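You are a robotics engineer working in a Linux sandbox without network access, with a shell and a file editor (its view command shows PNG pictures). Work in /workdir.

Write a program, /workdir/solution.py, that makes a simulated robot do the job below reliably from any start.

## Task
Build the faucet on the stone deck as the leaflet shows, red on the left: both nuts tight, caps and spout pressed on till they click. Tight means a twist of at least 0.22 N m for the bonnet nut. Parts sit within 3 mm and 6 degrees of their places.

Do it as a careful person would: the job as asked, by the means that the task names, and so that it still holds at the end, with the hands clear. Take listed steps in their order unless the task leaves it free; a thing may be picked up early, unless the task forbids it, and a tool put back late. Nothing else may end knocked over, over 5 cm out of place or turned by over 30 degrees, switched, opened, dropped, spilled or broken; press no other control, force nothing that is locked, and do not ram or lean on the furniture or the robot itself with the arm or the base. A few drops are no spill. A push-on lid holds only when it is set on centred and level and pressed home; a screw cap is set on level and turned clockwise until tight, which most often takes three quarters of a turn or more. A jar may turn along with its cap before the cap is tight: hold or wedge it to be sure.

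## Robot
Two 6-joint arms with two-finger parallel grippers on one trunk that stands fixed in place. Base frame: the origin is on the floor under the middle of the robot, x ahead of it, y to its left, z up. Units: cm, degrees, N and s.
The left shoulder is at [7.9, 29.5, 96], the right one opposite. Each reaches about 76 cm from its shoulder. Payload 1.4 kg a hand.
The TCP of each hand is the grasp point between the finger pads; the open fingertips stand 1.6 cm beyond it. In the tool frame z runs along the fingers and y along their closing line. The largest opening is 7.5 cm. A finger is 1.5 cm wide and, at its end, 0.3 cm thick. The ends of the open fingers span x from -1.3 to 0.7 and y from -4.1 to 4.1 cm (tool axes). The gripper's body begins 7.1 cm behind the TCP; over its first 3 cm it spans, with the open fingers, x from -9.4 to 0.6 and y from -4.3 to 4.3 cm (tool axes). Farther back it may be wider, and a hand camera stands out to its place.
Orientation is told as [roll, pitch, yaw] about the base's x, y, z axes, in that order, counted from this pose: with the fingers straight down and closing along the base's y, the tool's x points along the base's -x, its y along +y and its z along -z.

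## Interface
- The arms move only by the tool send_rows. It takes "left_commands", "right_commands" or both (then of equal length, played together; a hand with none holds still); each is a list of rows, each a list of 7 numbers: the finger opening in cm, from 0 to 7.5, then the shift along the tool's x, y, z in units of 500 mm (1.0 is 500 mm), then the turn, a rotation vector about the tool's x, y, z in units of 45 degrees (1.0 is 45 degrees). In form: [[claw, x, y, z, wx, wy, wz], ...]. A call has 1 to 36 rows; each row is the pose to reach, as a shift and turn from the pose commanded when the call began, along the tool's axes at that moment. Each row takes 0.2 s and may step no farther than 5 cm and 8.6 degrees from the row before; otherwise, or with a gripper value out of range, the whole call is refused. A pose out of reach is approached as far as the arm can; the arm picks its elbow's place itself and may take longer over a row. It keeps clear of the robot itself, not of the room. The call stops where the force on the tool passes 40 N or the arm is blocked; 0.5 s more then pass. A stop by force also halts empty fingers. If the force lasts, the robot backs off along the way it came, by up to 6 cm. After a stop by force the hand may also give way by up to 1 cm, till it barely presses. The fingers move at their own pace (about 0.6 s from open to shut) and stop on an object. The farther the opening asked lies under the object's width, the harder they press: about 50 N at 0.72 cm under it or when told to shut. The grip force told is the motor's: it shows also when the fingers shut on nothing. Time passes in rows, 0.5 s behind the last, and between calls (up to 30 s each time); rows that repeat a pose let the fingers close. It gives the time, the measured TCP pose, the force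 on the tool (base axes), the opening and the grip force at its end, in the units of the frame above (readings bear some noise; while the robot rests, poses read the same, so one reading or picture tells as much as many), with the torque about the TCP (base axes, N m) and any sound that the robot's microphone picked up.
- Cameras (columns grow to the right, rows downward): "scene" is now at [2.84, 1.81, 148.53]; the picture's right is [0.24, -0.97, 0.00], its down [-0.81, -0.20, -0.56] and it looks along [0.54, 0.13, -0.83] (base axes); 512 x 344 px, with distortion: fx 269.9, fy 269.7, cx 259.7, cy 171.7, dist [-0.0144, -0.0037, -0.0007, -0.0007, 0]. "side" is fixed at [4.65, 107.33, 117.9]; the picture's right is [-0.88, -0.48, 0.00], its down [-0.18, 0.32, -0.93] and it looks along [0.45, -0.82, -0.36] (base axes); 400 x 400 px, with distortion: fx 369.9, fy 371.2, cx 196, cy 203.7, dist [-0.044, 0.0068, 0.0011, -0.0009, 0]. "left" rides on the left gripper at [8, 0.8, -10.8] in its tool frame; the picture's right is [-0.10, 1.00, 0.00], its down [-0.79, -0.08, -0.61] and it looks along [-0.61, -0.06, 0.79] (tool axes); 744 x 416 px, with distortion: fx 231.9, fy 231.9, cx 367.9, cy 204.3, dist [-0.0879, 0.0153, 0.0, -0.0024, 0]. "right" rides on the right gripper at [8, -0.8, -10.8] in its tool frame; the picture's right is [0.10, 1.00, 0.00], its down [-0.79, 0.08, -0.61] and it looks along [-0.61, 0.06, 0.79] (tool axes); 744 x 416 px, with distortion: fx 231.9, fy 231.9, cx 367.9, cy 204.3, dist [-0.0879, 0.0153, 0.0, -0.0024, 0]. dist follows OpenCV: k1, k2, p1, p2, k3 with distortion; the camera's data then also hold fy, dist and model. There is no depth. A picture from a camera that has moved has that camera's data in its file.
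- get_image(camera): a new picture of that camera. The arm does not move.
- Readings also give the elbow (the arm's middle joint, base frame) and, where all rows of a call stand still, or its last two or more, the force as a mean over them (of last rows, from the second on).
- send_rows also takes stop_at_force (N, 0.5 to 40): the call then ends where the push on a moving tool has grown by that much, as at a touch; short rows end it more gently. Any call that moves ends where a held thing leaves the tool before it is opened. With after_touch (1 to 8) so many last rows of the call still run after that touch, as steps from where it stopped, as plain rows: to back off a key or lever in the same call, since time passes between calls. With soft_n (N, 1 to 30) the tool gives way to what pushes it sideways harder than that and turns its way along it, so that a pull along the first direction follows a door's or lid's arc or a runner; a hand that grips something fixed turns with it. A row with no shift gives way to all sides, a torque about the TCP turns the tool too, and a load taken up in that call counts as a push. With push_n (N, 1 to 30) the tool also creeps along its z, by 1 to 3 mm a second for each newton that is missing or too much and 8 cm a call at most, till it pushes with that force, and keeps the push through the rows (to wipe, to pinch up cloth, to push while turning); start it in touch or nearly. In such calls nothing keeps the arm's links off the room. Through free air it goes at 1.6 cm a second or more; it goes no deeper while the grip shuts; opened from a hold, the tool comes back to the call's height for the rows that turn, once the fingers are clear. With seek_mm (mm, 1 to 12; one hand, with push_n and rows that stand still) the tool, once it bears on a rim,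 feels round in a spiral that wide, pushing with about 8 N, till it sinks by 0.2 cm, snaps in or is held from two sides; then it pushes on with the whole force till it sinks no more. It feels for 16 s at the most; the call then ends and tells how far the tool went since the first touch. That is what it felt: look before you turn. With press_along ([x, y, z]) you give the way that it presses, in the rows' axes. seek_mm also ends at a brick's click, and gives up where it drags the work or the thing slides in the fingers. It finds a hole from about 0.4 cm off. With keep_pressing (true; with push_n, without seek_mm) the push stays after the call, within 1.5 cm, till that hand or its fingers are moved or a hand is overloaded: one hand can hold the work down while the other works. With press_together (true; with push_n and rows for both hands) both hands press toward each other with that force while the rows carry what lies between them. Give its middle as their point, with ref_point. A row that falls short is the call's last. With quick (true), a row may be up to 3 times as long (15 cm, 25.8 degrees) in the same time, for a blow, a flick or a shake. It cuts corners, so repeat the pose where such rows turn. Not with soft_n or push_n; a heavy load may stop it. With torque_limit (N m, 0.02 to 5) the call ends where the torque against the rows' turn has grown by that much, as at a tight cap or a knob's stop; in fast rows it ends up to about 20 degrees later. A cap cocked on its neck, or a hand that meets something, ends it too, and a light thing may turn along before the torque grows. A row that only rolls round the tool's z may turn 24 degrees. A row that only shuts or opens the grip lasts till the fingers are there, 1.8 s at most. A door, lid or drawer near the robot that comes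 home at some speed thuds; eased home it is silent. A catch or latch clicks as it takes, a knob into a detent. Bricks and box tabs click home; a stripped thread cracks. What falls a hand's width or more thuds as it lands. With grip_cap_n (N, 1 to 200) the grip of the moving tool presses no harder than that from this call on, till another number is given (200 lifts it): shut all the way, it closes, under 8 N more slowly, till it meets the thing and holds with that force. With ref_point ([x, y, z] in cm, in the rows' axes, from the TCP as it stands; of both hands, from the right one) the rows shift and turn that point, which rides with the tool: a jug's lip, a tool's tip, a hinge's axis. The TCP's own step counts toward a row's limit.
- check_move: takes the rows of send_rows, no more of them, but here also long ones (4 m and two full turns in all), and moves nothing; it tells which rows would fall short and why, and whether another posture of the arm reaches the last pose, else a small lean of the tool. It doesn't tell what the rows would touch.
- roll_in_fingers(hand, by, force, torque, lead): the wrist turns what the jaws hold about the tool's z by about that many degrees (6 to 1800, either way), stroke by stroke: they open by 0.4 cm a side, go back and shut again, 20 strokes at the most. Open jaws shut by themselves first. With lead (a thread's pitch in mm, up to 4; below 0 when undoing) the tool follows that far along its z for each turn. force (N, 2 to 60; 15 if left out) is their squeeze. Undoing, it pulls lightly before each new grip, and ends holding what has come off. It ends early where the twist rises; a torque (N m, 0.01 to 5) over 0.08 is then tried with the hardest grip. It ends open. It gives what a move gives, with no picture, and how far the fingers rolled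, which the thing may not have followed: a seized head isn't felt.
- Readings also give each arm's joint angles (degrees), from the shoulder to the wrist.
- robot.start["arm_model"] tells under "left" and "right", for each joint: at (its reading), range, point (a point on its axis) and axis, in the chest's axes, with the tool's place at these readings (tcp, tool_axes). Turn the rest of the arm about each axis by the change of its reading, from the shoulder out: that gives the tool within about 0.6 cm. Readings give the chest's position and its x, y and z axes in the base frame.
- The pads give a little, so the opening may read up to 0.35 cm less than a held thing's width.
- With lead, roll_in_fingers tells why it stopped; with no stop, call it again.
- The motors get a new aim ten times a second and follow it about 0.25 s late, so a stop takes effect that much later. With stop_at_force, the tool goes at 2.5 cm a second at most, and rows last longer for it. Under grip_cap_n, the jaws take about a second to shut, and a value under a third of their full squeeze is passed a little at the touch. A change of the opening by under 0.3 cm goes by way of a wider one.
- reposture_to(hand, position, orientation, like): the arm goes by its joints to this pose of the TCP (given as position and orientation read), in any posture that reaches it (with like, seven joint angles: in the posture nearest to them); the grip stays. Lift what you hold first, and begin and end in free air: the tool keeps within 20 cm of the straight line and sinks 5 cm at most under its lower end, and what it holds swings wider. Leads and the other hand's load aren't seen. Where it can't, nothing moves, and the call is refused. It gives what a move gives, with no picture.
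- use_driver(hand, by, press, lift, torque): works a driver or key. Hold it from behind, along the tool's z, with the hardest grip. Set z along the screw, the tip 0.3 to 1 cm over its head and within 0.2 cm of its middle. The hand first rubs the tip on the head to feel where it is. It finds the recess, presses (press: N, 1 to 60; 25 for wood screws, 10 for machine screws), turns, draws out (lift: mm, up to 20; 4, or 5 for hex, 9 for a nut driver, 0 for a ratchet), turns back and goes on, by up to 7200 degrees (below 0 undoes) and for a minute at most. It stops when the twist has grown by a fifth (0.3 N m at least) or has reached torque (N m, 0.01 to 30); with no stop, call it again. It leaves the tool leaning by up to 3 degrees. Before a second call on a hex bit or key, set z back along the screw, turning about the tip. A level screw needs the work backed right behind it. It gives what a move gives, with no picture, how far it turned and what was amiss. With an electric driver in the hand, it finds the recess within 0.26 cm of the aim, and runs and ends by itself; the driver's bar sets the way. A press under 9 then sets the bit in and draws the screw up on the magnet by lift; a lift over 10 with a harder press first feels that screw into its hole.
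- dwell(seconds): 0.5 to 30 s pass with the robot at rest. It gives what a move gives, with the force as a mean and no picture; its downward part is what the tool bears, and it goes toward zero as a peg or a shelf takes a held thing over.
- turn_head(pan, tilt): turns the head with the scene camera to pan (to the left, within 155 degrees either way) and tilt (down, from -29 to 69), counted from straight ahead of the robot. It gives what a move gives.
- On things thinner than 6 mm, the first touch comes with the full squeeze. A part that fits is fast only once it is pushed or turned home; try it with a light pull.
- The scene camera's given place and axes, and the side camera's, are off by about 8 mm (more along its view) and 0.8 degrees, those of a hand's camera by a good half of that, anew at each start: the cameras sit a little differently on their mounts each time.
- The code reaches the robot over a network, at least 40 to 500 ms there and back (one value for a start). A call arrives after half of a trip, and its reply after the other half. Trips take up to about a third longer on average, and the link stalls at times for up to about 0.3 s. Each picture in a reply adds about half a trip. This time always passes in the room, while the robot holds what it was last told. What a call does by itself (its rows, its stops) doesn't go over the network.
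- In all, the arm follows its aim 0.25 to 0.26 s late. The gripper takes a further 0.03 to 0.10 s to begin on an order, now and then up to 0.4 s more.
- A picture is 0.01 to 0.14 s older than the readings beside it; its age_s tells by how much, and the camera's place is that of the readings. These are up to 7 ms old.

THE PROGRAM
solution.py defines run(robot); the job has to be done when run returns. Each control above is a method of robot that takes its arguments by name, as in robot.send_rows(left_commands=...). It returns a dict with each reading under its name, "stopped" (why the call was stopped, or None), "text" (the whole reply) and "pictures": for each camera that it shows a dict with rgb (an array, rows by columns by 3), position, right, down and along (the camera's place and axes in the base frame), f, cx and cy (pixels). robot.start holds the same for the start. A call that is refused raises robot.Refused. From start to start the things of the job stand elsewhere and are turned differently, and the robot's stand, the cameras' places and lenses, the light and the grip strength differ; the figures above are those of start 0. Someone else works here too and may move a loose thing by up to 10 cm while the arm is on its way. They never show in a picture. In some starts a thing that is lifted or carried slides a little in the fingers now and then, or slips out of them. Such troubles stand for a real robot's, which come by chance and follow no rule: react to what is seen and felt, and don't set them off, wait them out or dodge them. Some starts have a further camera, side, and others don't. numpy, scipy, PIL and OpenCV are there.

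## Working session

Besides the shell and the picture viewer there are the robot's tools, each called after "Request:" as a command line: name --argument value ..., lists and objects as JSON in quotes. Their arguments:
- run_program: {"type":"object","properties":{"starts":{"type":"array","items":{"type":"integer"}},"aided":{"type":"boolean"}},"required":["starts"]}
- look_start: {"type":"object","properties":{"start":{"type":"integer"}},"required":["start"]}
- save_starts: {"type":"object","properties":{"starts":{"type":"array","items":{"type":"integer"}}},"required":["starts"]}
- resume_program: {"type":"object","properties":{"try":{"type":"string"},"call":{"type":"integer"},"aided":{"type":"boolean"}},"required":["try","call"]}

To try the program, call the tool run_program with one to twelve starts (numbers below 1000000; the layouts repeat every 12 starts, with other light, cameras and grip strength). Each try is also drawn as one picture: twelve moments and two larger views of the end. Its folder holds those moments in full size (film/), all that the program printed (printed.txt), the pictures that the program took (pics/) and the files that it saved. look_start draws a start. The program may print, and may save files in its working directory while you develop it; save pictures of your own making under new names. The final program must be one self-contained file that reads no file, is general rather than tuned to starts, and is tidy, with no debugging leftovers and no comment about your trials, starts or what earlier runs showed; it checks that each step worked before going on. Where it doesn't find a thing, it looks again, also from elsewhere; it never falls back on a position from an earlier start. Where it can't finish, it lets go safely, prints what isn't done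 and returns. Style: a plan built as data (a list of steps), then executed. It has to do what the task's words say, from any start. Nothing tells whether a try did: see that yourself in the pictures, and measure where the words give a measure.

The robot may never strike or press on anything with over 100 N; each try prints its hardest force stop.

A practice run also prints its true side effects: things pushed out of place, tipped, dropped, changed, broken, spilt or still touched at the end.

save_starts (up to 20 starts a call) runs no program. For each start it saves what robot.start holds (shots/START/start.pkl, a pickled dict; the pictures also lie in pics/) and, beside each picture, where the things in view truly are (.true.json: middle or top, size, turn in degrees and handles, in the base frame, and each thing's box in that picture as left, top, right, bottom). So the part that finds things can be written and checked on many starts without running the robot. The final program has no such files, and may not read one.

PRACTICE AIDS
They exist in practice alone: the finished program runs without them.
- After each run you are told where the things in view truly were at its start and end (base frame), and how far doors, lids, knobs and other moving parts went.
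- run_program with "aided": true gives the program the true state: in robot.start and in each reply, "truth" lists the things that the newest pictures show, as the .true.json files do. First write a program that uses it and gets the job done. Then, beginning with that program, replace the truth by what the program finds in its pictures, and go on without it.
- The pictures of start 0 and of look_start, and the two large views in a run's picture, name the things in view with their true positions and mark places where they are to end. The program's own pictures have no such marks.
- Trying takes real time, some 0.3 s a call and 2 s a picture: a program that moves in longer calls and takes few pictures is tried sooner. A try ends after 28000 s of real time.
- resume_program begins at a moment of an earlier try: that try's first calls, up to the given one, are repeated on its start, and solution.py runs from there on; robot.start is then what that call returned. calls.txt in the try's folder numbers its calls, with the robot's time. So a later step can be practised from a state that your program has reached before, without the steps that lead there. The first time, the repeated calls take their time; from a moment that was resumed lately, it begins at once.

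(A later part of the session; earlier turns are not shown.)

View /tmp/rod92.png

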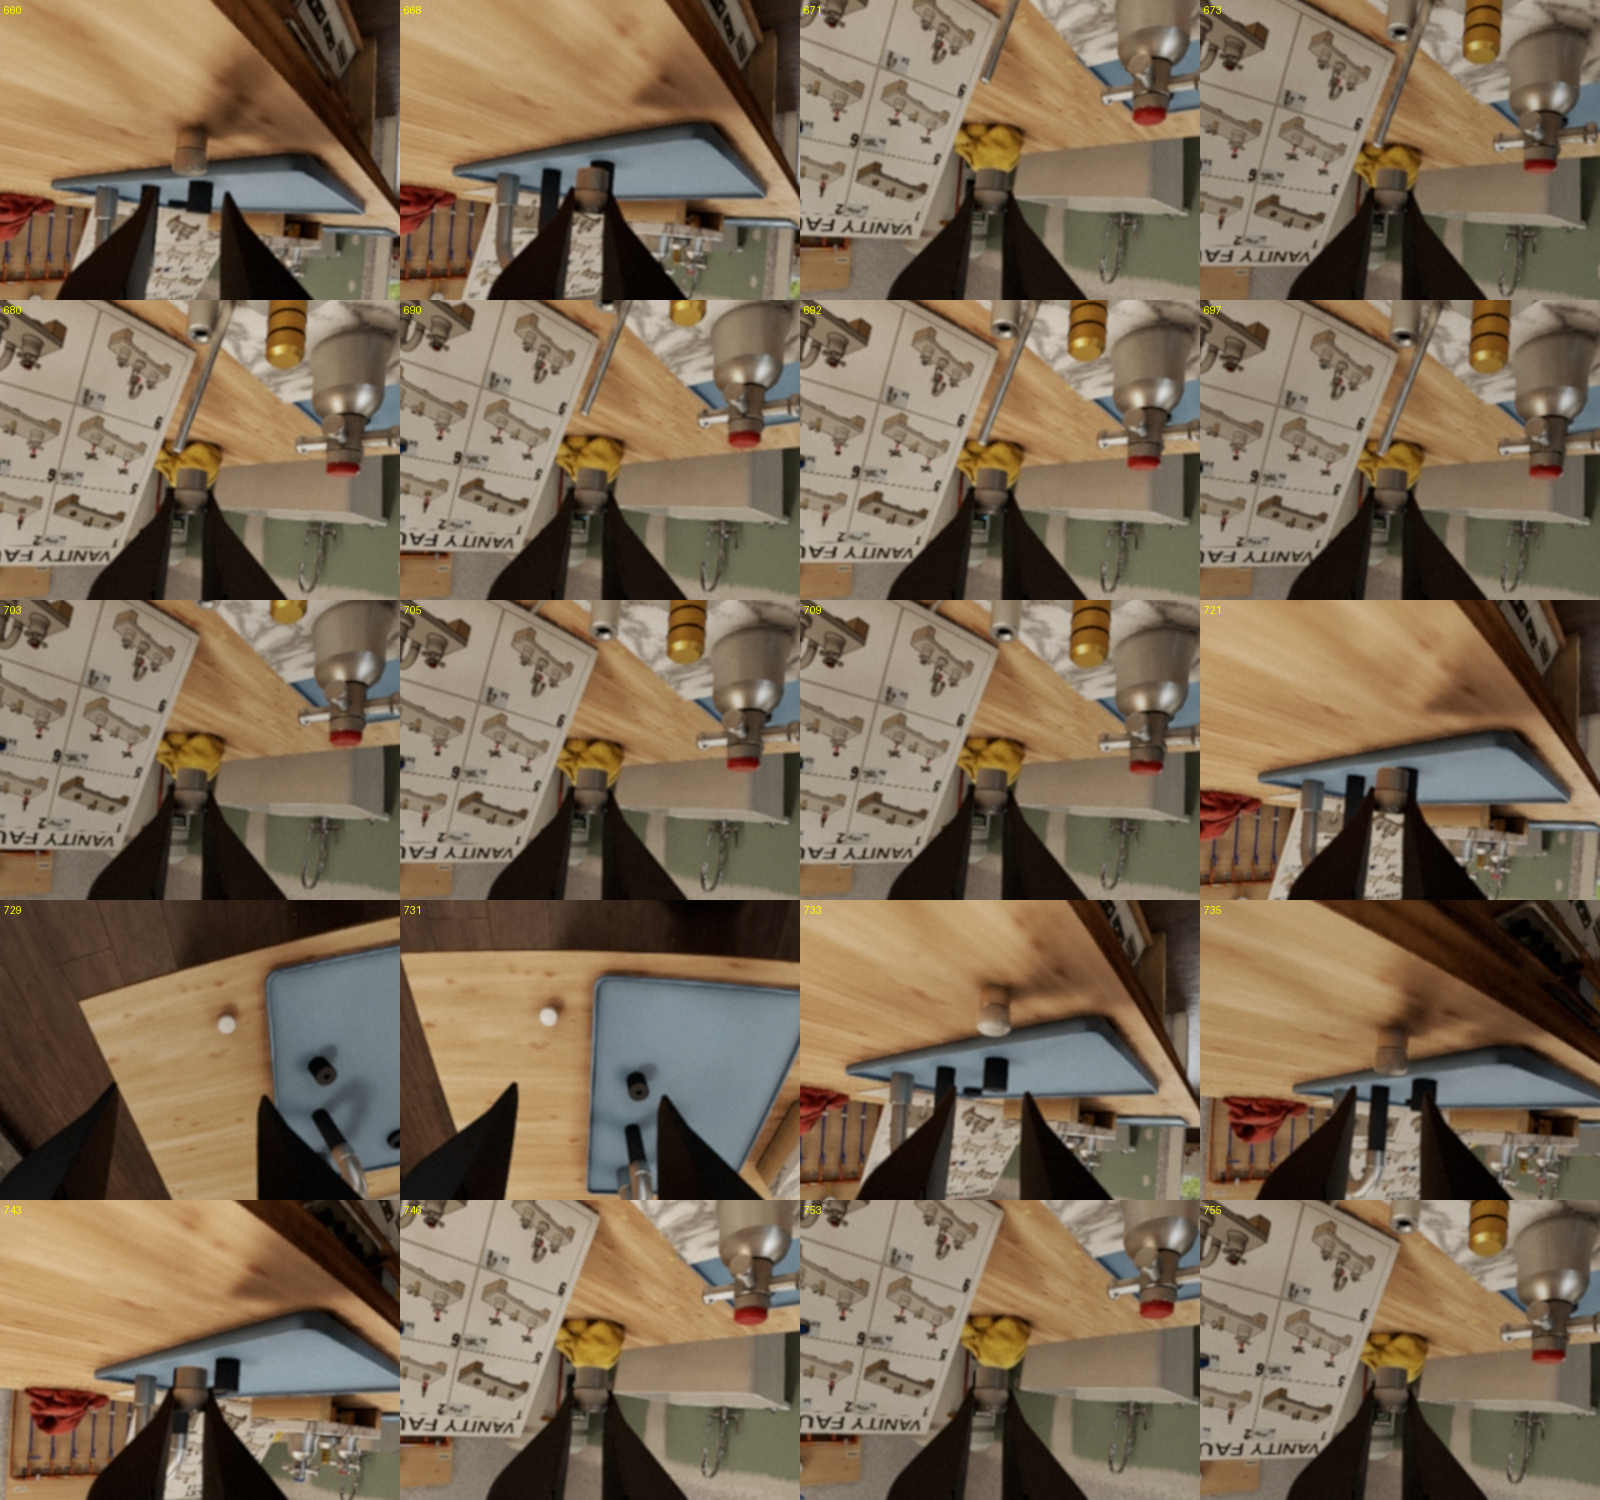

